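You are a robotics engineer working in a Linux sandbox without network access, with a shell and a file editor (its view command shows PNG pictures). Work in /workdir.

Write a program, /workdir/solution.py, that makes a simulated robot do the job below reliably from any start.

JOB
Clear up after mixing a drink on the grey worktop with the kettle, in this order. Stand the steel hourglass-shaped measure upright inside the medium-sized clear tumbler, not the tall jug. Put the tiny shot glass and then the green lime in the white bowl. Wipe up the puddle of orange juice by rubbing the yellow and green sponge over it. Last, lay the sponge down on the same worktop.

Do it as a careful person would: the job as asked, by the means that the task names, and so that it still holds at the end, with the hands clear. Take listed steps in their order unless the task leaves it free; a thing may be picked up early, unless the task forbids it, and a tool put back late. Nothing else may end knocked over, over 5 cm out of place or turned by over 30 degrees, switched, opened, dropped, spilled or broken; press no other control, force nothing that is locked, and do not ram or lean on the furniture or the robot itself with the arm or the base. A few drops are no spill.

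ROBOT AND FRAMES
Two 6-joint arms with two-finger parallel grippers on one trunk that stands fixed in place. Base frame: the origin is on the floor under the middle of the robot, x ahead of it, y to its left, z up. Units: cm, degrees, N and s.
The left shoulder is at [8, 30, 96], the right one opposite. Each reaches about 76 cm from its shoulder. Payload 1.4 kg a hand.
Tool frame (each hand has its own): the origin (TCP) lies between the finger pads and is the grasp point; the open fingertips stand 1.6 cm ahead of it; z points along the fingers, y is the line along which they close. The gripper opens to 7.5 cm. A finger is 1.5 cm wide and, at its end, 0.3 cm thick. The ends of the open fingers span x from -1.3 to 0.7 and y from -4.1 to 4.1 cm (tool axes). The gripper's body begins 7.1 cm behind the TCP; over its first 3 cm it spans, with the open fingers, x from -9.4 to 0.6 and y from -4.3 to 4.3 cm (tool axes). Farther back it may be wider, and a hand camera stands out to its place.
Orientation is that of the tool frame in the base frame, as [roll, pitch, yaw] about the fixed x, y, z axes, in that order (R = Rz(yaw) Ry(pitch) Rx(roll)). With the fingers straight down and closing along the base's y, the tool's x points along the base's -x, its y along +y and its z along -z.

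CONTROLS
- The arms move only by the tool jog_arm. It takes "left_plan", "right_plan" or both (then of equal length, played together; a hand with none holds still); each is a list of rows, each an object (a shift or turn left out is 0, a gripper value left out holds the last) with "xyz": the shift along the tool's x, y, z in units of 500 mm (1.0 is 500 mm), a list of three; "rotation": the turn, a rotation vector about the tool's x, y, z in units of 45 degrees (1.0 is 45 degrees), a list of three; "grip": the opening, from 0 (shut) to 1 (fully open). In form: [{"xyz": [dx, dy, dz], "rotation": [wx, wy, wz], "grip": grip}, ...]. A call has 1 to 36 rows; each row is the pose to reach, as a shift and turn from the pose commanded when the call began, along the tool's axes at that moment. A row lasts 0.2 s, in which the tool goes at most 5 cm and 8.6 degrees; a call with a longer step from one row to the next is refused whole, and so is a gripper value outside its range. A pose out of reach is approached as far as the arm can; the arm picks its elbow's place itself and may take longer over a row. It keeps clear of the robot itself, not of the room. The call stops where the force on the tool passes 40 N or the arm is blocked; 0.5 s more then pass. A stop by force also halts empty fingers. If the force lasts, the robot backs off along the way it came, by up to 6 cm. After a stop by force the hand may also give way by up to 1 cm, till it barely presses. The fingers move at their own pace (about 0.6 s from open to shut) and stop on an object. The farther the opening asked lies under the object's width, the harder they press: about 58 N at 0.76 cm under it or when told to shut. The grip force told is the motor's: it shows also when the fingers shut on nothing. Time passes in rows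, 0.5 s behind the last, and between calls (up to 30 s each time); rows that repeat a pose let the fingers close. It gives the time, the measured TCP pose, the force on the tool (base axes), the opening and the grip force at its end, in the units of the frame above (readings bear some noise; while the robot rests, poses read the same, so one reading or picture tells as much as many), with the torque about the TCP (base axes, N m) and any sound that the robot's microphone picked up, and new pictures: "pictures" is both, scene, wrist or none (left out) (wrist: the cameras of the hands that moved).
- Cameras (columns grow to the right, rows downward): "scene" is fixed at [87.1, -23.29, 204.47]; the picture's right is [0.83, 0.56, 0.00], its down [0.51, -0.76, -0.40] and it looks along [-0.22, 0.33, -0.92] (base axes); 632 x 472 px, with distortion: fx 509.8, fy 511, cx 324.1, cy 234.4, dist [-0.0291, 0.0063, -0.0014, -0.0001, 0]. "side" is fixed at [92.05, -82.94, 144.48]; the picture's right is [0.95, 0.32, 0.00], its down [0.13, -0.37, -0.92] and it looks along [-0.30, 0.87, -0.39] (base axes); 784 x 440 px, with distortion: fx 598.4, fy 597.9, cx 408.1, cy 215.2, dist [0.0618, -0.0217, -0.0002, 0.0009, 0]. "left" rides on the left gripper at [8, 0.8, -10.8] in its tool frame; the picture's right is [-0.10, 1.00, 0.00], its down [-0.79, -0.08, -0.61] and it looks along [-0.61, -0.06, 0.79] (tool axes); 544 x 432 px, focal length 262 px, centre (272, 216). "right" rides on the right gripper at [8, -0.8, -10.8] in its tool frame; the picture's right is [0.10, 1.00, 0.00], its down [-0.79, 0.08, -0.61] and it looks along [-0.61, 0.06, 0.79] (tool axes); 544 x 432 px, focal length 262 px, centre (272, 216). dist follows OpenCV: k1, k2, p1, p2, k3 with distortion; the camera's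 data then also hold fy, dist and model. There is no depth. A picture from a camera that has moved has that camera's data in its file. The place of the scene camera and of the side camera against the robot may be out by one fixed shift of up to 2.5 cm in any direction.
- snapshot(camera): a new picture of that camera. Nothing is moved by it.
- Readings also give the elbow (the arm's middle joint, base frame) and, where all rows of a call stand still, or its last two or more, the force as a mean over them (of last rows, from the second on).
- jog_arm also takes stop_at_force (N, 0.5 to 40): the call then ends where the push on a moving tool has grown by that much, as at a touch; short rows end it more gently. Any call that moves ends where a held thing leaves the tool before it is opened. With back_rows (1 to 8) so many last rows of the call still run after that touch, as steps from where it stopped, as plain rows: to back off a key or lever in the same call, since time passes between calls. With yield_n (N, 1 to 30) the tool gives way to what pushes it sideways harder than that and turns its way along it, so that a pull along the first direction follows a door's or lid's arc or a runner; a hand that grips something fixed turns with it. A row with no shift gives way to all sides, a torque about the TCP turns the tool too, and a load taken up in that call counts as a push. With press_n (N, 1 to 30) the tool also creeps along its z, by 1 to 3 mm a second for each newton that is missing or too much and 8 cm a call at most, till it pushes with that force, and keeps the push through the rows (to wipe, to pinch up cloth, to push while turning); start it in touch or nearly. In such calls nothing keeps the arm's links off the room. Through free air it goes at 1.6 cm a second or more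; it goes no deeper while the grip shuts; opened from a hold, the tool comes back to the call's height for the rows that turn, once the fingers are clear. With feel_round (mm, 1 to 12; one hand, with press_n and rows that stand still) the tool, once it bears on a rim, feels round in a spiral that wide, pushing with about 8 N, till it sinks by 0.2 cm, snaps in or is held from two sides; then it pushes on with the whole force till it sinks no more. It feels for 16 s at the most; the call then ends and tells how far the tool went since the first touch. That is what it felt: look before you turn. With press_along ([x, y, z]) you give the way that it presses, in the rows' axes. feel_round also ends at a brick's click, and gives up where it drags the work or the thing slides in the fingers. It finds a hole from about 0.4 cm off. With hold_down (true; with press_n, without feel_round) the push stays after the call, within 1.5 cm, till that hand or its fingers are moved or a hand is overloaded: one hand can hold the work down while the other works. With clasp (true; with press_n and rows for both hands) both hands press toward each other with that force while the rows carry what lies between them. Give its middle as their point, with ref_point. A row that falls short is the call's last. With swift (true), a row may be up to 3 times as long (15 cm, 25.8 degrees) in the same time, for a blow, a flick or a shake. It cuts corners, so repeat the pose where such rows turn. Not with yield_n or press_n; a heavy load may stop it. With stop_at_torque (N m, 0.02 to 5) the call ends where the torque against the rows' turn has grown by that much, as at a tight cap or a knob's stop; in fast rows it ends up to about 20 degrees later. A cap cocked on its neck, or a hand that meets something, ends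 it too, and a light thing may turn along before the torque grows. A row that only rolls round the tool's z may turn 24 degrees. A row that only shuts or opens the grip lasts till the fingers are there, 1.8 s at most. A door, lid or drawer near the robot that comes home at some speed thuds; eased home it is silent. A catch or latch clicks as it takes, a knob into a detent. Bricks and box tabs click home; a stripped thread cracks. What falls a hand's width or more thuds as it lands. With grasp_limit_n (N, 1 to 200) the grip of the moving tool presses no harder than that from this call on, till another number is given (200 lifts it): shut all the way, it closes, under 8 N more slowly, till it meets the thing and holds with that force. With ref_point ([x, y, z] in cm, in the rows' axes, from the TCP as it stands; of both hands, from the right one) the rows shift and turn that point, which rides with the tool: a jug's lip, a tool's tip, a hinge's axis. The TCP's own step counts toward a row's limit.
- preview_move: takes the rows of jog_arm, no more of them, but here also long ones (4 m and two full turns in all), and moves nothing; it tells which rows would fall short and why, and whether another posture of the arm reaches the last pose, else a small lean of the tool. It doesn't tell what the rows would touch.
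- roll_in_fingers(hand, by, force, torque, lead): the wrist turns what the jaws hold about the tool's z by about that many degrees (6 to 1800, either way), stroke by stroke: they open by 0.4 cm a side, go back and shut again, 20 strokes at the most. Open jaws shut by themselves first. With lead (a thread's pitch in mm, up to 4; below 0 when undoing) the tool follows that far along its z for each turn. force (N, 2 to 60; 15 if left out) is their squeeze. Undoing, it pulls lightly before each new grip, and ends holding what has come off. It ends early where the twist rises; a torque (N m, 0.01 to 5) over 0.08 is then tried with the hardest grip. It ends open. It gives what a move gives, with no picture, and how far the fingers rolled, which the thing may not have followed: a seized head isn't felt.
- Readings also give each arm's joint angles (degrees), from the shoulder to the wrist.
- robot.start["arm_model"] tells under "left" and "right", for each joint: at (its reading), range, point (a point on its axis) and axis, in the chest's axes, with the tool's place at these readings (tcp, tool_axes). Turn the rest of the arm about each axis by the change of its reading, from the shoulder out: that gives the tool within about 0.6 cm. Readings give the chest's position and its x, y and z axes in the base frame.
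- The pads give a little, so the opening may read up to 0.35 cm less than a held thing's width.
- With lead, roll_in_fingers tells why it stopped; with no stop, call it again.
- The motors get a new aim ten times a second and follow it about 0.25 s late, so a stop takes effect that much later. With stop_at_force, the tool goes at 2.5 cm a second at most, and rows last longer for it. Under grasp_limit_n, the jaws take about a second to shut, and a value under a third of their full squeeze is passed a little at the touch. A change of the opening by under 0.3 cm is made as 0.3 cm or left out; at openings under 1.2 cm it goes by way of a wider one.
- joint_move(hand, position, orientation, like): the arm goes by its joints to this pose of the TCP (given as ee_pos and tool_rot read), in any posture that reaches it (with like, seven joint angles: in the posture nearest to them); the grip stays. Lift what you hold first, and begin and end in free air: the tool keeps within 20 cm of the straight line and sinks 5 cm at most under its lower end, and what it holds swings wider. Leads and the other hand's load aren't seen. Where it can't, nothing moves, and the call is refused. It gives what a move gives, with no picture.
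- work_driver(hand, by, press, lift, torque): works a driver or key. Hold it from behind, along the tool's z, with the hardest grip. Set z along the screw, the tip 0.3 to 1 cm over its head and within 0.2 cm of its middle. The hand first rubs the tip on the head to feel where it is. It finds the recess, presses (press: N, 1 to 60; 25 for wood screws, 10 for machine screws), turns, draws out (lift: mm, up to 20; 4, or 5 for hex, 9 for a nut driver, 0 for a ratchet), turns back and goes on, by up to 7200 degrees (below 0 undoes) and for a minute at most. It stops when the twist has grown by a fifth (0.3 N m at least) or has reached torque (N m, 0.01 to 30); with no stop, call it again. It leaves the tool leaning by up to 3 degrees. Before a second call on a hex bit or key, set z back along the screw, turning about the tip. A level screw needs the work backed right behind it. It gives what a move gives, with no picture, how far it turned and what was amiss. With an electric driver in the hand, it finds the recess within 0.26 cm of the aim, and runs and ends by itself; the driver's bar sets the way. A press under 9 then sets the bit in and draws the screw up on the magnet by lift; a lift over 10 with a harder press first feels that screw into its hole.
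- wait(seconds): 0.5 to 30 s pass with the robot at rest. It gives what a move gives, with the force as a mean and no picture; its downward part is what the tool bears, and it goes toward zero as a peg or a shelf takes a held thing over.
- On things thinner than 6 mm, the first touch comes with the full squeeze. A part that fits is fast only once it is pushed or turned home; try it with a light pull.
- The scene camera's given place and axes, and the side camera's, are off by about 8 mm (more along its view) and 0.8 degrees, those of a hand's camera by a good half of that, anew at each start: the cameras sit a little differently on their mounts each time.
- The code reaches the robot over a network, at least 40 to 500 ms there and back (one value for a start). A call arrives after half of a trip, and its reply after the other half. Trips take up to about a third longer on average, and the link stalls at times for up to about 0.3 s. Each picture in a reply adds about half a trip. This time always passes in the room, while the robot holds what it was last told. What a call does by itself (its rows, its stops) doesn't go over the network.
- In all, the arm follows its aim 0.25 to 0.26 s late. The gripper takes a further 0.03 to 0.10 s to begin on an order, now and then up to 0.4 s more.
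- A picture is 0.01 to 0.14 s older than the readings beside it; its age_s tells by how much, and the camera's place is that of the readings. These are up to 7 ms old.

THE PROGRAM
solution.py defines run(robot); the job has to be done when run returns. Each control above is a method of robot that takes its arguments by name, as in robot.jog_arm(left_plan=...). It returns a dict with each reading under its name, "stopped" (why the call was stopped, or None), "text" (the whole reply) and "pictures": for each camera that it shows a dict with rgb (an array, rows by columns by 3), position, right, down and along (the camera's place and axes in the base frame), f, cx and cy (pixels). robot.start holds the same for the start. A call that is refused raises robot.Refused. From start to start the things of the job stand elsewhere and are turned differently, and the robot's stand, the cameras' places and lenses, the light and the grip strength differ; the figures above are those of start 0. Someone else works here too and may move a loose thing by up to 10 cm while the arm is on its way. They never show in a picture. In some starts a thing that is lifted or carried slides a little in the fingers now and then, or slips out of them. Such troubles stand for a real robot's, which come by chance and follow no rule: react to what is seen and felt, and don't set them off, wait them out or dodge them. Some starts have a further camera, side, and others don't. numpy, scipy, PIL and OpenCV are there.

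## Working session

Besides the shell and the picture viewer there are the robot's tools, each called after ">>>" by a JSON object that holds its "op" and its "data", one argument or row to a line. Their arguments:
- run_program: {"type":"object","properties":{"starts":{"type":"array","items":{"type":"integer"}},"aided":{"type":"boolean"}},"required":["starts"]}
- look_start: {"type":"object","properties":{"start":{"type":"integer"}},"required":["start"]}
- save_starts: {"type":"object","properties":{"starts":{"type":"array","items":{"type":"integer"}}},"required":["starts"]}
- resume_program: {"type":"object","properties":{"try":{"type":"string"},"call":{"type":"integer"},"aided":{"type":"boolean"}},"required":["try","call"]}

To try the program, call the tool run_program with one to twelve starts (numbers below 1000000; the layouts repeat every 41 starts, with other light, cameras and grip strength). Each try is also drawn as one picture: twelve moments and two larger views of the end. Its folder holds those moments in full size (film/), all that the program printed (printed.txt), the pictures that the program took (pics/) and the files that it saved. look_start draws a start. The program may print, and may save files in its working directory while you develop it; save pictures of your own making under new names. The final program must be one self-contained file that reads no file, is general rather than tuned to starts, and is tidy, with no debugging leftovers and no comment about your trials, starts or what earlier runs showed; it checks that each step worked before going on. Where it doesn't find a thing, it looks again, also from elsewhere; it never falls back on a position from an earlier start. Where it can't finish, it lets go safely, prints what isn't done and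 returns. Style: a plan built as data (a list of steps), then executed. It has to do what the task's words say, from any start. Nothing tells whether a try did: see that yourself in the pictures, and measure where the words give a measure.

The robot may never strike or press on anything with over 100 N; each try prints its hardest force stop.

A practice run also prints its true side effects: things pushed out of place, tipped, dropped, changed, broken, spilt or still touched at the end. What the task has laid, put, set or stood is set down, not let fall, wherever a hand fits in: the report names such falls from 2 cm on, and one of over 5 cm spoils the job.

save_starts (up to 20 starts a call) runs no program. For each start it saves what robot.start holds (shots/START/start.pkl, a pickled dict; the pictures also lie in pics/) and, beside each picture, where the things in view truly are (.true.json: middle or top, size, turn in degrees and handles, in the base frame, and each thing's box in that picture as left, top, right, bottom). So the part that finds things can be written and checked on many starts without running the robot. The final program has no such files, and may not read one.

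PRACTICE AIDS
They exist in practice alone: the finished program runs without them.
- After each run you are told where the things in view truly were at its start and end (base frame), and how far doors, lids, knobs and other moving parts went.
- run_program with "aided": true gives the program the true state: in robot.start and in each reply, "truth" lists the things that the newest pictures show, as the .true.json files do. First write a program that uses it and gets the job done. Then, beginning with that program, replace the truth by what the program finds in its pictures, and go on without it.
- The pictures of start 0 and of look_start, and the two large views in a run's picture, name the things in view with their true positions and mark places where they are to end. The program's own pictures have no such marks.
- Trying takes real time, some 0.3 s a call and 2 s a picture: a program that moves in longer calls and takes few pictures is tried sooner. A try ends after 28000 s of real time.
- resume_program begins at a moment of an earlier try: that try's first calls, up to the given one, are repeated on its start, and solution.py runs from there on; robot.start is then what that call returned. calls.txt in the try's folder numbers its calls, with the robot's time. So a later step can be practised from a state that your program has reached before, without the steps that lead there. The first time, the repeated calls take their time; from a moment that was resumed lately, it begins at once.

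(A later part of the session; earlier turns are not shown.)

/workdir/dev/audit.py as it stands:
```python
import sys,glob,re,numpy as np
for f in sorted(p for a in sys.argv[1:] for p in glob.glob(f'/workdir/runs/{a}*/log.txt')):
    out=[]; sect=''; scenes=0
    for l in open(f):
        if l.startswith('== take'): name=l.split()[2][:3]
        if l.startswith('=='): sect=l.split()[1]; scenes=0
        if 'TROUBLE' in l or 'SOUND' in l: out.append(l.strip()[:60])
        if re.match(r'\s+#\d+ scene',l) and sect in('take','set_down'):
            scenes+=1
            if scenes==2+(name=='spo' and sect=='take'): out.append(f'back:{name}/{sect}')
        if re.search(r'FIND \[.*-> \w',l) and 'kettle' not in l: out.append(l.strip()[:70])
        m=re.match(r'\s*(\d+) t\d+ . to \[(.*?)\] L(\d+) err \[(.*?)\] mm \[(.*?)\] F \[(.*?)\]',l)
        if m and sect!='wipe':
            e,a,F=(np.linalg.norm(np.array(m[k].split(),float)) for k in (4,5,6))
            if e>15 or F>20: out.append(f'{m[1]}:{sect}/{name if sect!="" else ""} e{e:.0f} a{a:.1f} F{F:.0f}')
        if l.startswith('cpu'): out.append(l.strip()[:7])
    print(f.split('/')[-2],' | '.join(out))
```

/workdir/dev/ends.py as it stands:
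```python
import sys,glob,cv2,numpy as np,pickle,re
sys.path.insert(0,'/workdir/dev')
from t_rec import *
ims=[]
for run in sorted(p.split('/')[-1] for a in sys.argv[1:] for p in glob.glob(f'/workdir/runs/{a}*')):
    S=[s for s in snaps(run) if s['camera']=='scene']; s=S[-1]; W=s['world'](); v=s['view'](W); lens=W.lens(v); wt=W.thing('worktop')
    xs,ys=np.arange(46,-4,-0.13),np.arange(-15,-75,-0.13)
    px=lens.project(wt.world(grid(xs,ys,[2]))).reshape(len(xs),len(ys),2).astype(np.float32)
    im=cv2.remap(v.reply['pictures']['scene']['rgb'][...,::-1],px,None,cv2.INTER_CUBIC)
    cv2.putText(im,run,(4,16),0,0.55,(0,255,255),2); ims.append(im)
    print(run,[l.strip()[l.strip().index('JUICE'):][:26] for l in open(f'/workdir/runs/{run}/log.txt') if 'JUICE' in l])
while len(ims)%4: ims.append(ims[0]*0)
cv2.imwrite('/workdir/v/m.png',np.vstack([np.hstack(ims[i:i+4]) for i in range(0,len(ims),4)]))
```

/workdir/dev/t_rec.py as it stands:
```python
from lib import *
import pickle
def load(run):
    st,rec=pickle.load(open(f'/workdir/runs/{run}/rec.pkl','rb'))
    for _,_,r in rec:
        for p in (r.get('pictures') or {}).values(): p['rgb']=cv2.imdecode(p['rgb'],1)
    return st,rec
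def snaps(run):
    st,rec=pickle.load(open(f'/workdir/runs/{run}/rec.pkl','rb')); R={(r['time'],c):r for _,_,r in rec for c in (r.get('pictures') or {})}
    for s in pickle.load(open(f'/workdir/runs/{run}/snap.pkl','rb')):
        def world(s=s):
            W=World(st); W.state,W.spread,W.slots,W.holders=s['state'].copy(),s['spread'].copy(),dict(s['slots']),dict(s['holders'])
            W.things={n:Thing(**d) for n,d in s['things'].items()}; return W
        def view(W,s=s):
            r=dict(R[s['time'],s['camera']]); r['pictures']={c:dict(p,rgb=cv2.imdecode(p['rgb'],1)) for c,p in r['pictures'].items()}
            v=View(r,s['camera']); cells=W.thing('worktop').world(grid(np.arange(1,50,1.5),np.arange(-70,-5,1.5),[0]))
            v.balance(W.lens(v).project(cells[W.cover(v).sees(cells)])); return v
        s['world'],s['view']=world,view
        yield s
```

```bash
cd /workdir; export MALLOC_TRIM_THRESHOLD_=2000000000 MALLOC_MMAP_THRESHOLD_=2000000000; python3 dev/audit.py 028_ 2>&1 | tail -40; python3 dev/ends.py 028_; ls; wc -l src/*
```

```text
028_start78 86:set_down/lim e22 a1.8 F4 | cpu 53.
028_start79 cpu 55.
028_start80 back:sho/take | !! TROUBLE the shot glass is not where it was | #21 scene FIND ['shot glass', 'shot glass'] -> sho[49.1 6.4 91.0]  sho | cpu 54.
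028_start82 #21 scene FIND ['bowl', 'shot glass'] -> sho[80.4 15.8 91.0] | !! TROUBLE the shot glass cannot be reached | !! TROUBLE the shot glass cannot be reached | !! TROUBLE the shot glass cannot be reached | !! TROUBLE the shot glass cannot be reached | !! TROUBLE the shot glass cannot be reached | !! TROUBLE the shot glass cannot be reached | !! TROUBLE the shot glass cannot be reached | !! TROUBLE the shot glass cannot be reached | !! TROUBLE the shot glass cannot be reached | !! TROUBLE the shot glass cannot be reached | cpu 141
028_start83 1:/ e19 a4.3 F4 | 4:/ e23 a4.8 F14 | cpu 47.
028_start84 48:take/sho e16 a2.6 F7 | cpu 38.
028_start85 cpu 49.
028_start86 back:sho/take | !! TROUBLE the shot glass is not where it was | #21 scene FIND ['shot glass', 'shot glass'] -> sho[74.3 14.0 91.0]  sh | 64:take/sho e18 a2.0 F9 | cpu 67.
028_start90 48:take/sho e17 a2.0 F12 | cpu 57.
028_start92 cpu 81.
028_start93 cpu 61.
028_start94 back:sho/take | cpu 46.
028_start78 ['JUICE seen 0.97 wet 0']
028_start79 ['JUICE seen 1.00 wet 0']
028_start80 ['JUICE seen 1.00 wet 0']
028_start82 []
028_start83 ['JUICE seen 1.00 wet 0']
028_start84 ['JUICE seen 0.98 wet 0']
028_start85 ['JUICE seen 0.98 wet 0']
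028_start86 ['JUICE seen 1.00 wet 0']
028_start90 ['JUICE seen 1.00 wet 0']
028_start92 ['JUICE seen 0.99 wet 0']
028_start93 ['JUICE seen 1.00 wet 0']
028_start94 ['JUICE seen 0.98 wet 0']
build.sh
dev
pics
runs
shots
solution.py
src
start0
v
  179 src/a_base.py
  291 src/b_pictures.py
  147 src/c_overhead.py
  298 src/d_world.py
  173 src/e_eyes.py
  275 src/f_planner.py
  125 src/g_arm.py
  453 src/h_job.py
 1941 total
```

View /workdir/v/m.png

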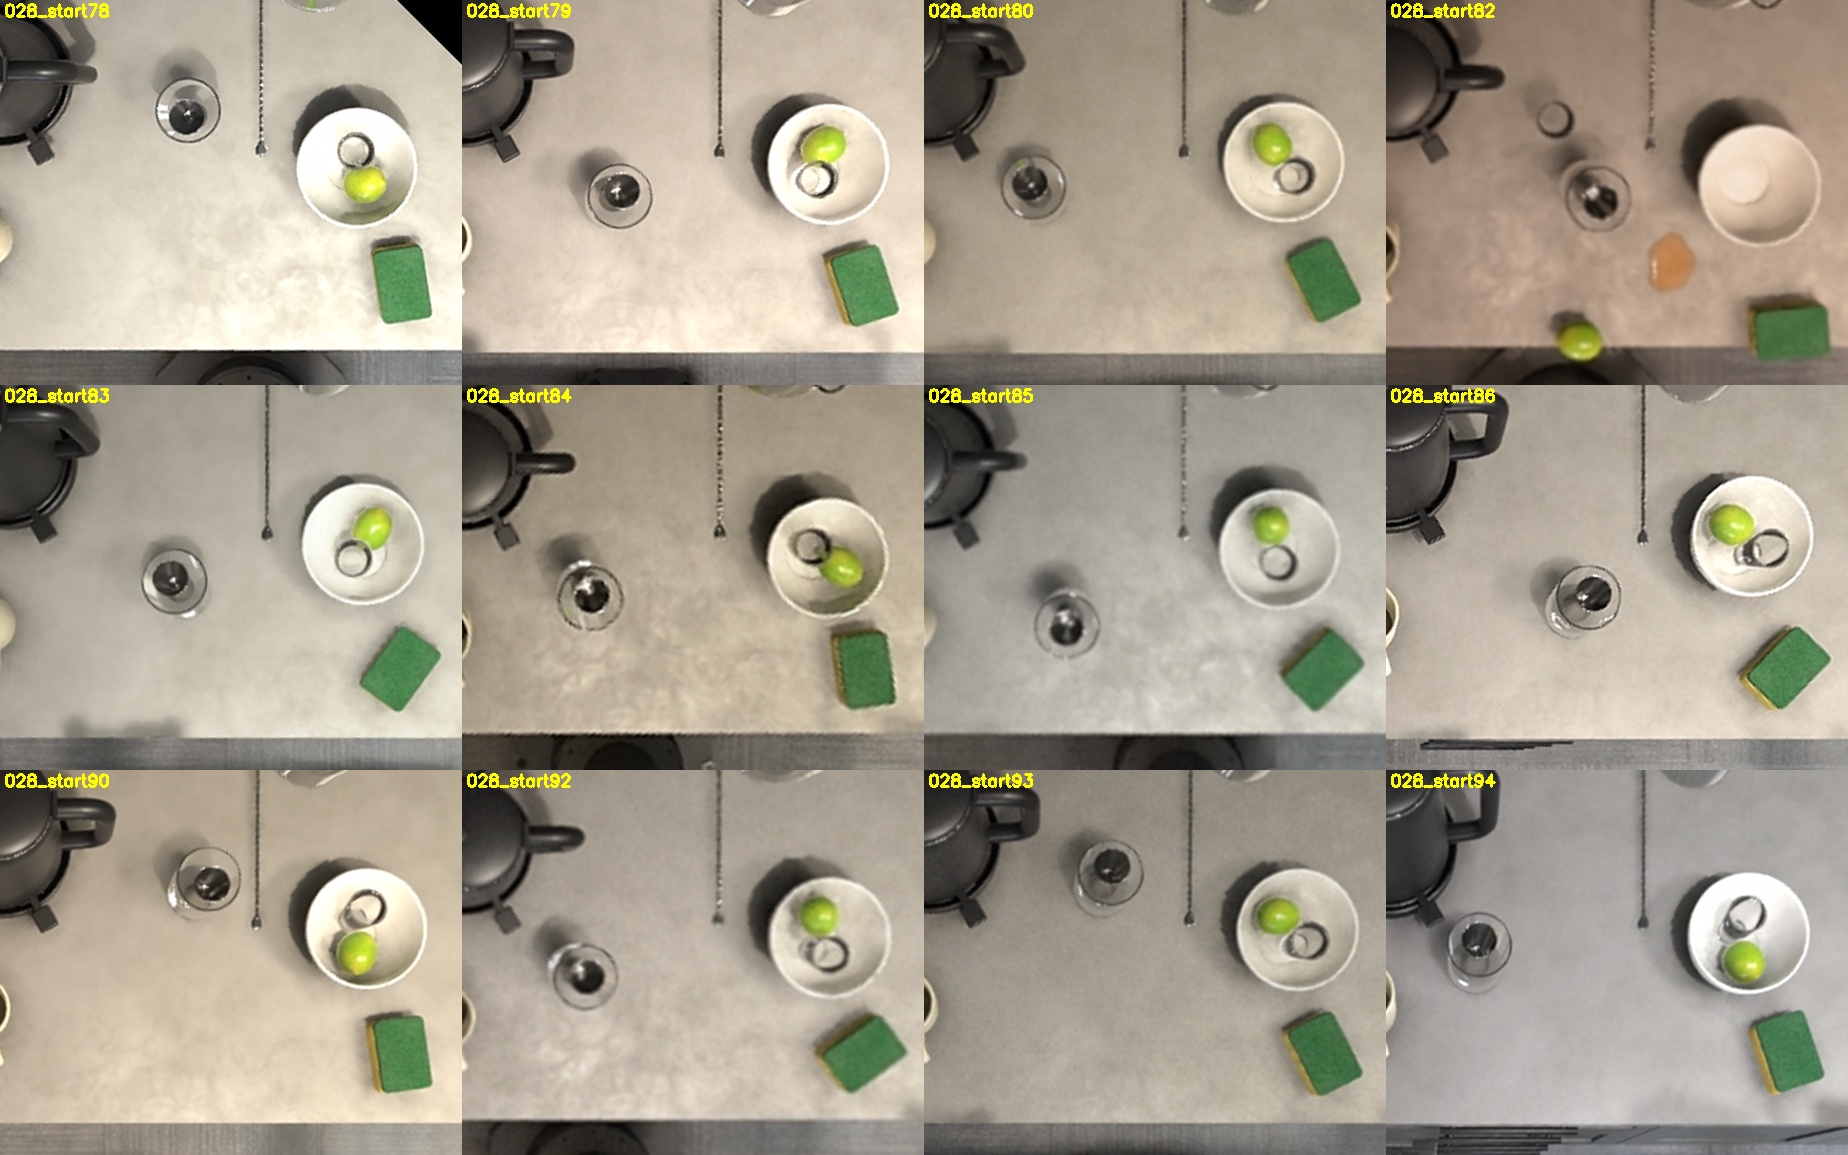

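```bash
cd /workdir; cat src/a_base.py src/f_planner.py
```

```text
"""Clear up after mixing a drink.

The overhead camera finds the things. One filter fuses their outlines in the overhead and hand
pictures, and so learns the places of the things, the errors of the camera mounts and the errors of
the joint readings together. Every grasp and every set-down is chosen among many hand attitudes by
reach and clearance, aimed with a close look, and checked afterwards. Units: cm, degrees, N.
"""
import copy
from dataclasses import dataclass, field, replace
from functools import lru_cache

import cv2
import numpy as np
from scipy.spatial.transform import Rotation

# ------------------------------------------------------------------------------------------ shapes

TOP = 91.0                                   # height of the worktop
WORKTOP = (61.8, 74.9)                       # its depth, and its width from the wall to the sink
PROFILES = {                                 # round things: (height, radius) from foot to rim
    "measure": [(0, 1.9), (3.7, 0.82), (8.8, 2.15)],
    "tumbler": [(0, 3.55), (8.8, 3.95)],
    "shot glass": [(0, 1.8), (6.0, 2.38)],
    "bowl": [(0, 3.4), (0.7, 3.5), (2, 5.3), (3, 6.15), (4, 6.8), (5, 7.15), (6.8, 7.45)],
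    "mug": [(0, 3.9), (9.5, 3.95)],
    "kettle": [(0, 8.95), (2.3, 8.95), (2.4, 7.9), (21.3, 5.9)],
}
HOLLOWS = {                                  # inner walls, from the floor to the rim
    "tumbler": [(1.5, 3.35), (8.8, 3.7)],
    "bowl": [(0.9, 3.2), (2, 4.7), (3, 5.6), (4, 6.35), (5, 6.8), (6.8, 7.1)],
}
SWITCH = -60.0                               # where the kettle's switch is, from its handle
BOXES = {                                    # other parts: (yaw, middle, half sizes)
    "kettle": [(0, (9.6, 0, 12.5), (3.6, 1.3, 7.5)), (180, (6.8, 0, 19.5), (1.8, 1.8, 1.8)),
               (SWITCH, (10.2, 0, 3.6), (2.2, 1.4, 1.2))],
    "mug": [(0, (5.6, 0, 5.2), (2.1, 0.8, 3.3))],
    "sponge": [(0, (0, 0, 1.6), (4.5, 3.0, 1.6))],
}
LIME = np.array([2.85, 2.37, 2.37])          # half axes
SPONGE = np.array([4.6, 3.1, 1.6])           # half sizes
SPONGE_PAD = 0.65                            # thickness of its green side
GAP = 7.5                                    # the gripper's full opening
FINGER_EDGE = np.array([                     # a finger's outline in the hand camera; y from its pad
    [0.95, 1.84, -4.79], [0.69, 0.70, -1.30], [0.59, 0.27, 1.55], [0.51, 0, 1.50],
    [-0.55, 0.03, 1.51], [-1.62, 0.01, 0.27], [-2.96, 0.09, -1.24]])
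HANDS = ("left", "right")
UP = np.array([0.0, 0.0, 1.0])


class Trouble(Exception):
    """Something is not as the step expected; the step may be tried anew."""


def unit(v):
    v = np.asarray(v, float)
    return v / (np.linalg.norm(v, axis=-1, keepdims=True) + 1e-12)


def turn(vector):
    """Rotation matrices of rotation vectors."""
    return Rotation.from_rotvec(np.reshape(vector, (-1, 3)), degrees=True).as_matrix().reshape(np.shape(vector) + (3,))


def turn_of(matrix):
    """Rotation vector of a rotation matrix."""
    return Rotation.from_matrix(matrix).as_rotvec(degrees=True)


def apply(matrices, vectors):
    return np.einsum("...ij,...j->...i", matrices, vectors)


def attitude(heading, lean, roll=0.0):
    """Tool axes with the fingers leaning from straight down toward a heading."""
    angles = np.stack(np.broadcast_arrays(heading, 180.0 - np.asarray(lean), roll), -1)
    return Rotation.from_euler("ZYZ", angles, degrees=True).as_matrix()


def compass(angle):
    a = np.radians(angle)
    return np.stack([np.cos(a), np.sin(a), np.zeros_like(a)], -1)


def bearing(v):
    return np.degrees(np.arctan2(v[..., 1], v[..., 0]))


def round_angles(count):
    return np.linspace(0, 360, count, endpoint=False)


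def grid(*axes):
    return np.stack(np.meshgrid(*axes, indexing="ij"), -1).reshape(-1, len(axes))


def tool_pose(reply, hand):
    axes = Rotation.from_euler("xyz", reply[hand + "_tool_rot"], degrees=True).as_matrix()
    return np.array(reply[hand + "_ee_pos"], float), axes


# -------------------------------------------------------------------------------------- kinematics

class Kinematics:
    """One arm: a turret, three parallel hinges, a sideways wrist hinge and a roll."""

    def __init__(self, start, hand):
        model, used = start["arm_model"][hand], [0, 1, 3, 4, 5, 6]
        chest = np.array(start["chest position"])
        self.points = points = np.array(model["point"])[used] + chest
        self.axes = axes = unit(np.array(model["axis"])[used])
        self.at = np.array(model["at"])[used]
        self.range = np.array(model["range"])[used]
        self.tcp = np.array(model["tcp"]) + chest
        self.tool = Rotation.from_matrix(np.array(model["tool_axes"]).T).as_matrix()
        self.side = -np.sign(axes[0, 2])
        self.foot = points[0] * [1, 1, 0] + points[1, 2] * UP
        self.offset = np.linalg.norm(points[1] - self.foot)
        wrist = points[5] + axes[5] * ((points[4] - points[5]) @ axes[5])
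        links = np.diff([points[1], points[2], points[3], wrist], axis=0)
        self.upper, self.fore, self.palm = np.linalg.norm(links, axis=1)
        self.wrist = self.tool.T @ (wrist - self.tcp)
        self.bend = self.at[2] - np.degrees(np.arccos(unit(links[0]) @ unit(links[1])))

    def forward(self, joints):
        """The tool's place and axes. Takes arrays of postures too."""
        place, axes = self.tcp, self.tool
        for k in reversed(range(6)):
            rotation = turn(self.axes[k] * (joints[..., k, None] - self.at[k]))
            place, axes = self.points[k] + apply(rotation, place - self.points[k]), rotation @ axes
        return place, axes

    def inverse(self, place, axes):
        """Joint angles, and the reach (cm) that is left over. Takes arrays of poses too."""
        wrist = place + axes @ self.wrist - self.foot
        swing = bearing(wrist)
        out, across, fingers = compass(swing), compass(swing + 90), axes[..., :, 2]
        pitch = np.arctan2((fingers * out).sum(-1), fingers[..., 2]) % (2 * np.pi)
        r = (wrist * out).sum(-1) - self.offset - self.palm * np.sin(pitch)
        h = wrist[..., 2] - self.palm * np.cos(pitch)
        span = np.hypot(r, h)
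        cosine = (span ** 2 - self.upper ** 2 - self.fore ** 2) / (2 * self.upper * self.fore)
        elbow = np.arccos(np.clip(cosine, -1, 1))
        shoulder = np.arctan2(r, h) - np.arctan2(self.fore * np.sin(elbow),
                                                 self.upper + self.fore * np.cos(elbow))
        elbow = elbow + np.radians(self.bend)
        sideways = np.pi / 2 + self.side * np.arcsin(np.clip((fingers * across).sum(-1), -1, 1))
        level = out * np.cos(pitch)[..., None] - UP * np.sin(pitch)[..., None]
        roll = -self.side * np.arctan2((np.cross(level, axes[..., :, 0]) * fingers).sum(-1),
                                       (level * axes[..., :, 0]).sum(-1))
        joints = np.stack([np.radians(-self.side * swing), shoulder, elbow,
                           pitch - shoulder - elbow, sideways, roll], -1)
        return np.degrees(joints), self.upper + self.fore - span

    def spare(self, place, axes, errors, shift):
        """Room left to the limits of reach and of the joints (4 degrees count as 1 cm), truly and as read."""
        rooms = []
        for target, offsets in ((place, 0), (place - shift, errors)):
            joints, reach = self.inverse(target, axes)
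            rooms += [reach, np.minimum(joints - offsets - self.range[:, 0], self.range[:, 1] + offsets - joints).min(-1) / 4]
        return np.min(rooms, axis=0)

    @lru_cache(16)
    def nudges(self, joints):
        """Turns of the joints that shift the tool by 1 cm along each base axis and keep its attitude."""
        place, axes = self.forward(joints + 0.01 * np.eye(7, 6, -1))
        rates = np.hstack([np.degrees(place[1:] - place[0]) / 100, turn_of(axes[1:] @ axes[0].T)]) / 0.01
        return np.degrees(rates @ np.linalg.inv(rates.T @ rates + 0.012 ** 2 * np.eye(6)))[:, :3] / 100

    def skeleton(self, joints):
        """Shoulder, elbow, end of the forearm and wrist."""
        out = compass(-self.side * joints[..., 0])
        pitches = np.radians(np.cumsum(joints[..., 1:4], -1) - [0, self.bend, 0])
        points = [self.foot + self.offset * out]
        for k, length in enumerate((self.upper, self.fore, self.palm)):
            pitch = pitches[..., k, None]
            points.append(points[-1] + length * (out * np.sin(pitch) + UP * np.cos(pitch)))
        return np.stack(points, -2)


# ---------------------------------------------------------------------------------------- planning

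@dataclass(frozen=True)
class Grip:
    """How a thing is held."""
    seats: tuple                             # (height of a point on its axis, how far that is ahead of the TCP, cost)
    width: float
    force: float
    skews: tuple = ()                        # allowed angles between the hand's heading and its long axis
    sways: tuple = (0,)                      # allowed slopes of the line along which the fingers close
    give: float = 1.3                        # by how much the fingers may close beyond its width
    low_seats: tuple = ()                    # further seats for when it lies on its side

    @property
    def opening(self):
        return min(self.width + 2.2, GAP)

    def fits(self, gap):
        return self.width - self.give < gap < self.width + 0.9


GRIPS = {
    "measure": Grip(((7.8, 0, 0), (8.4, 0.1, 1), (8.5, 0.8, 2.5)), 4.2, 35, low_seats=((0.8, 0.3, 3), (0.8, 1, 6))),
    "shot glass": Grip(((4.5, 0, 0), (5.3, 0.1, 1.2), (5.7, 0.7, 3), (5.9, 1.5, 8)), 4.6, 35,
                       low_seats=((3.5, 0.3, 0), (2.2, 0.3, 1), (1.0, 0.3, 2.5), (1.0, 1, 5))),
    "lime": Grip(((2.5, 0.2, 0), (2.7, 0.7, 1.2)), 4.75, 25, (0, -15, 15, -30, 30), (0, -12, 12)),
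    "sponge": Grip(((2.4, 0, 0),), 6.2, 12, (0,), (0, -10, 10, -20, 20), 4.4),
}


@dataclass
class Goal:
    """Places where a thing may be set down."""
    feet: np.ndarray
    costs: np.ndarray
    entry: float                             # height of its foot from which it goes straight down
    tilts: tuple = (0,)                      # by how much it may be tilted as it is let go
    support: str = "worktop"
    drop: float = 0.0                        # how far above these places it is let go
    axes: np.ndarray = field(default_factory=lambda: np.eye(3))      # its own axes there
    spins: tuple = tuple(round_angles(40))   # the turns about its upright axis that are as good
    strokes: np.ndarray = None               # shifts that it must be able to make there
    sight: np.ndarray = None                 # a line of sight that the arm should leave open


@dataclass
class Move:
    """A hand's pose at a thing; `held` is that thing in the tool frame."""
    cost: float
    hand: str = None
    place: np.ndarray = None
    axes: np.ndarray = None
    held: Thing = None
    slant: float = 0.0                       # of the load at the start of its way down

    def way_down(self, entry):
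        """Places and axes in which the load sinks from the entry height and comes upright."""
        foot, shares = self.place + self.axes @ self.held.foot, np.linspace(1, 0, 7)
        slanted = leaned(self.axes, self.slant * np.maximum(1.2 * shares - 0.2, 0))
        rise = max(entry - foot[2], 2.0) + 0.035 * self.slant
        return foot + np.outer(rise * shares, UP) - slanted @ self.held.foot, slanted


def leaned(axes, angle):
    """The tool's axes with the fingers raised by an angle."""
    return axes @ turn(np.multiply.outer(angle, [0, -1.0, 0]))


def seen_from(thing, place, axes):
    return Thing(thing.name, axes.T @ (thing.foot - place), axes.T @ thing.axes)


class Planner:
    """Chooses poses and routes by reach and clearance among the things as they stand now."""

    SPARE = 0.3                              # reach that is always kept in hand
    NEAREST = 19.0                           # how far ahead of the trunk the hands stay

    def __init__(self, world, without=None):
        self.arms = world.kinematics
        self.errors = {hand: world.errors(hand) for hand in HANDS}
        self.things = {thing.name: thing for thing in world.standing() if thing.name not in ("puddle", without)}
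        self.target = None                   # a wide container, to which the fingers may come closer

    def spare(self, hand, place, axes):
        return self.arms[hand].spare(place, axes, *self.errors[hand])

    def distance(self, points, ignored=()):
        middle = points.reshape(-1, 3).mean(0)
        extent = apart(points, middle).max() + 18
        return np.min([thing.distance(points) + 0.25 * (name == self.target) for name, thing in self.things.items()
                       if name == "worktop" or (name not in ignored and apart(thing.foot, middle) < extent)], axis=0)

    def balls(self, hand, place, axes, gap):
        """The middles and radii of balls that fill the hand and its arm, for arrays of poses."""
        arm, balls = self.arms[hand], hand_balls(round(gap, 1))
        bones = arm.skeleton(arm.inverse(place, axes)[0])
        links = np.einsum("kb,nbi->nki", [[0, 1, 0, 0], [0, .7, .3, 0], [0, .35, .65, 0], [0, 0, 1, 0], [0, 0, 0, 1]], bones)
        return np.concatenate([place[:, None] + apply(axes[:, None], balls[:, :3]), links], 1), np.r_[balls[:, 3], [4.5] * 5]

    def clearance(self, hand, place, axes, gap):
        points, radii = self.balls(hand, place, axes, gap)
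        return (self.distance(points) - radii).min(1)

    def hiding(self, hand, place, axes, sight):
        """A cost that grows as the arm comes near a line of sight."""
        points, radii = self.balls(hand, place, axes, GAP)
        distances = np.linalg.norm(np.cross(points - sight[0], unit(sight[1] - sight[0])), axis=-1)
        return np.maximum(14 - (distances - radii).min(1), 0)

    def load_clearance(self, place, axes, held, support=None):
        points = place[:, None] + apply(axes[:, None], np.unique(np.vstack(held.hulls()), axis=0))
        if support:
            points = points + UP * np.maximum(TOP + 2 - points[..., 2:], 0)
        return self.distance(points, (support,)).min(1)

    def costs(self, hand, place, axes, gap):
        """What speaks against each pose; infinite where it cannot be taken."""
        spare = self.spare(hand, place, axes)
        costs, able = np.full(len(place), np.inf), spare > self.SPARE
        if able.any():
            clear = self.clearance(hand, place[able], axes[able], gap)
            costs[able] = (np.interp(clear, [0, 0.4, 0.9, 1.6], [5, 1.8, 0.5, 0], np.inf)
                           + np.interp(spare[able], [self.SPARE, 0.8, 1.5, 2.5], [4, 1.2, 0.35, 0]))
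        return costs

    def awkwardness(self, hand, place, axes):
        joints = self.arms[hand].inverse(place, axes)[0]
        lean = np.degrees(np.arccos(np.clip(-axes[:, 2, 2], -1, 1)))
        return ((lean - 30) / 35) ** 2 + ((joints[:, 4] - 90) / 50) ** 2 + (joints[:, 5] / 90) ** 2

    def grasps(self, thing):
        """All ways to take a thing, the best first, each with a key for how it then sits in the hand."""
        grip = GRIPS[thing.name]
        headings = np.add.outer([0, 180], grip.skews).ravel() if grip.skews else round_angles(40)
        leans = np.r_[-40:70:5] if grip.skews else np.r_[-150:-25:5, 30:155:5] if thing.lying else np.r_[-40:50:5, 50:86:2.5]
        seats = np.array(grip.seats + grip.low_seats * int(thing.lying))
        options = grid(headings, leans, grip.sways, range(len(seats)))
        axes = thing.axes @ attitude(options[:, 0], options[:, 1]) @ turn(np.outer(options[:, 2], [1, 0, 0]))
        height, ahead, risk = seats[options[:, 3].astype(int)].T
        place = thing.world(np.outer(height, UP)) - ahead[:, None] * axes[:, :, 2]
        skews = (options[:, 0] + 90) % 180 - 90 if grip.skews else 0
        moves = []
        for hand in HANDS:
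            costs = np.maximum(self.costs(hand, place, axes, grip.opening),
                               self.costs(hand, *self.stand_off(hand, place, axes), grip.opening))
            costs += self.awkwardness(hand, place, axes) + (options[:, 2] / 12) ** 2 + (skews / 20) ** 2 + risk
            moves += [(Move(costs[k], hand, place[k], axes[k]), (hand, *options[k, 1:]))
                      for k in np.flatnonzero(np.isfinite(costs))]
        return sorted(moves, key=lambda move: move[0].cost)

    def grasp(self, thing, goal):
        """The best way to take a thing so that it can then be brought to the goal."""
        best, onward = Move(np.inf), {}
        for move, key in self.grasps(thing):
            if move.cost >= best.cost:
                break
            move.held = seen_from(thing, move.place, move.axes)
            if key not in onward:
                onward[key] = self.set_down(move.hand, move.held, goal, best.cost - move.cost).cost
            move.cost += onward[key]
            best = move if move.cost < best.cost else best
        return best

    def placings(self, hand, held, goal, limit):
        """The reachable poses that put a load at the goal, and their costs without regard to clearance."""
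        spins, tilts = grid(goal.spins, goal.tilts).T
        axes, pivot = leaned(goal.axes @ turn(np.outer(spins, UP)) @ held.axes.T, tilts), held.pivot
        offsets, middle = pivot + UP * goal.drop - axes @ held.world(pivot), goal.feet.mean(0)
        hopeful = self.spare(hand, middle + offsets, axes) > -np.linalg.norm(goal.feet - middle, axis=1).max() - 1
        which, way = grid(np.arange(len(goal.feet)), np.flatnonzero(hopeful)).T
        place, axes = goal.feet[which] + offsets[way], axes[way]
        costs = goal.costs[which] + (tilts[way] / (1 + max(goal.tilts))) ** 2 + self.awkwardness(hand, place, axes)
        able = costs < limit
        able[able] = self.spare(hand, place[able], axes[able]) > self.SPARE
        return place[able], axes[able], costs[able]

    def set_down(self, hand, held, goal, limit=np.inf, near=None):
        """The best way to bring what a hand holds to the goal, if possible `near` an earlier choice."""
        self.target = "bowl" if goal.support == "bowl" else None
        place, axes, costs = self.placings(hand, held, goal, limit)
        if near:
            costs += np.linalg.norm(place - near.place, axis=1) / 5 + np.linalg.norm(axes - near.axes, axis=(1, 2))
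        if goal.sight is not None:
            costs += self.hiding(hand, place + UP * (goal.entry - TOP), axes, goal.sight)
        best, gap, order = Move(limit), GRIPS[held.name].width + 0.8, np.argsort(costs)
        for first in range(0, len(order), 150):
            batch = order[first:first + 150]
            if costs[batch[0]] >= best.cost:
                break
            strains = self.costs(hand, place[batch], axes[batch], gap)
            for _, strain, k in sorted(zip(costs[batch] + strains, strains, batch))[:20]:
                if costs[k] + strain >= best.cost:
                    break
                way_out = self.stand_off(hand, place[k], axes[k], np.array([0.3, 0.6, 1]))
                strain = max(strain, self.costs(hand, *way_out, gap).max())
                if goal.strokes is not None:
                    strain = max(strain, self.stroke_costs(Move(0.0, hand, place[k], axes[k], held), goal.strokes).max())
                for slant in (0, 10, 20):
                    move = Move(costs[k] + slant / 15, hand, place[k], axes[k], held, slant)
                    if move.cost + strain < best.cost:
                        move.cost += max(strain, self.costs(hand, *move.way_down(goal.entry), gap).max())
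                        best = move if move.cost < best.cost else best
        return best if best.hand else Move(np.inf)

    def stroke_costs(self, move, strokes):
        """What speaks against sliding a load over the worktop by each of these shifts."""
        poses = move.place + strokes, np.tile(move.axes, (len(strokes), 1, 1))
        clear = self.load_clearance(*poses, move.held, "worktop")
        return (self.costs(move.hand, *poses, GRIPS[move.held.name].width - 1)
                + np.where(clear < 0.3, np.inf, np.maximum(1.5 - clear, 0) ** 2))

    def raising(self, hand, place, axes, most):
        """The least turn in the arm's plane, of `most` at most, that brings each pose well within reach."""
        arm, angles = self.arms[hand], np.arange(0, most + 1, 2.5)
        across = unit(np.cross(place + axes @ arm.wrist - arm.foot, UP))
        raised = turn(across[..., None, :] * angles[:, None]) @ axes[..., None, :, :]
        spare = np.minimum(self.spare(hand, place[..., None, :], raised), self.SPARE + 0.7)
        return across * angles[spare.argmax(-1)][..., None]

    def retreats(self, hand, place, axes, rises=(0, 3, 6, 10, 15), backs=(0, 5, 10, 18)):
        """The pose itself, then the reachable ones so far above and behind it."""
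        places = place + grid(rises, backs)[1:] @ [UP, unit((self.arms[hand].foot - place) * [1, 1, 0])]
        turned = turn(self.raising(hand, places, axes, 45)) @ axes
        able = (self.spare(hand, places, turned) > 0.5 * self.SPARE) & (places[:, 0] > min(place[0] - 1, self.NEAREST))
        return [(place, axes)] + list(zip(places[able], turned[able]))

    def stand_off(self, hand, place, axes, share=1.0):
        """The pose from which the hand comes in to a grasp and to which it withdraws, or a share of the way."""
        up, back, part = 4.0 * UP, -3.0 * axes[..., :, 2], np.asarray(share)[..., None]
        return place + up * part + back * part ** 2, turn(part * self.raising(hand, place + up + back, axes, 12.5)) @ axes

    def step_back(self, hand, pose, gap, sight):
        """A near and free pose in which the arm leaves a line of sight open."""
        places, axes = (np.array(part) for part in zip(*self.retreats(hand, *pose)))
        lengths = np.linalg.norm(places - pose[0], axis=1)
        costs = self.costs(hand, places, axes, gap) + self.hiding(hand, places, axes, sight) + abs(lengths - 11) / 3
        return places[costs.argmin()], axes[costs.argmin()]

    def route(self, hand, start, end, gap, held=None):
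        """Poses between which the joints can go straight, from start to end, clear of everything."""
        if self.spare(hand, *end) < 0:
            raise Trouble("a pose is out of reach")
        arm, nodes = self.arms[hand], [self.retreats(hand, *pose) for pose in (start, end)]
        joints = [np.array([arm.inverse(*pose)[0] for pose in poses]) for poses in nodes]
        ends = np.array([start[0], end[0]])

        def clear(place, axes):
            clearance = self.clearance(hand, place, axes, gap)
            return np.minimum(clearance, self.load_clearance(place, axes, held)) if held else clearance

        at_ends = clear(ends, np.array([start[1], end[1]])) - 0.3
        if at_ends[1] < -0.6:
            raise Trouble("there is no room for the hand")

        def leg(a, b, margin):
            length = np.linalg.norm(arm.forward(a)[0] - arm.forward(b)[0]) + abs(a - b).max() / 4
            place, axes = arm.forward(np.linspace(a, b, int(length / 1.5) + 2))
            needed = np.minimum(margin, (at_ends + 0.25 * np.linalg.norm(place[:, None] - ends, axis=-1)).min(1))
            overhang = np.maximum(5 - self.things["worktop"].own(place)[:, 0], 0).mean() if held else 0
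            return length * (1 + overhang) if (clear(place, axes) >= needed).all() else np.inf

        for margin in (2.5, 1.5, 0.7):
            out, home = (np.array([leg(side[0], node, margin) for node in side]) for side in joints)
            spans = np.linalg.norm(np.array([p for p, _ in nodes[0]])[:, None] - [p for p, _ in nodes[1]], axis=-1)
            least, best = out[:, None] + spans + home, (np.inf,)
            for i, j in zip(*np.unravel_index(np.argsort(least, axis=None), least.shape)):
                if not least[i, j] < best[0] - 8:
                    break
                best = min(best, (out[i] + leg(joints[0][i], joints[1][j], margin) + home[j], i, j))
            if np.isfinite(best[0]):
                return [nodes[0][best[1]], nodes[1][best[2]], end]
        raise Trouble("no clear route")
```

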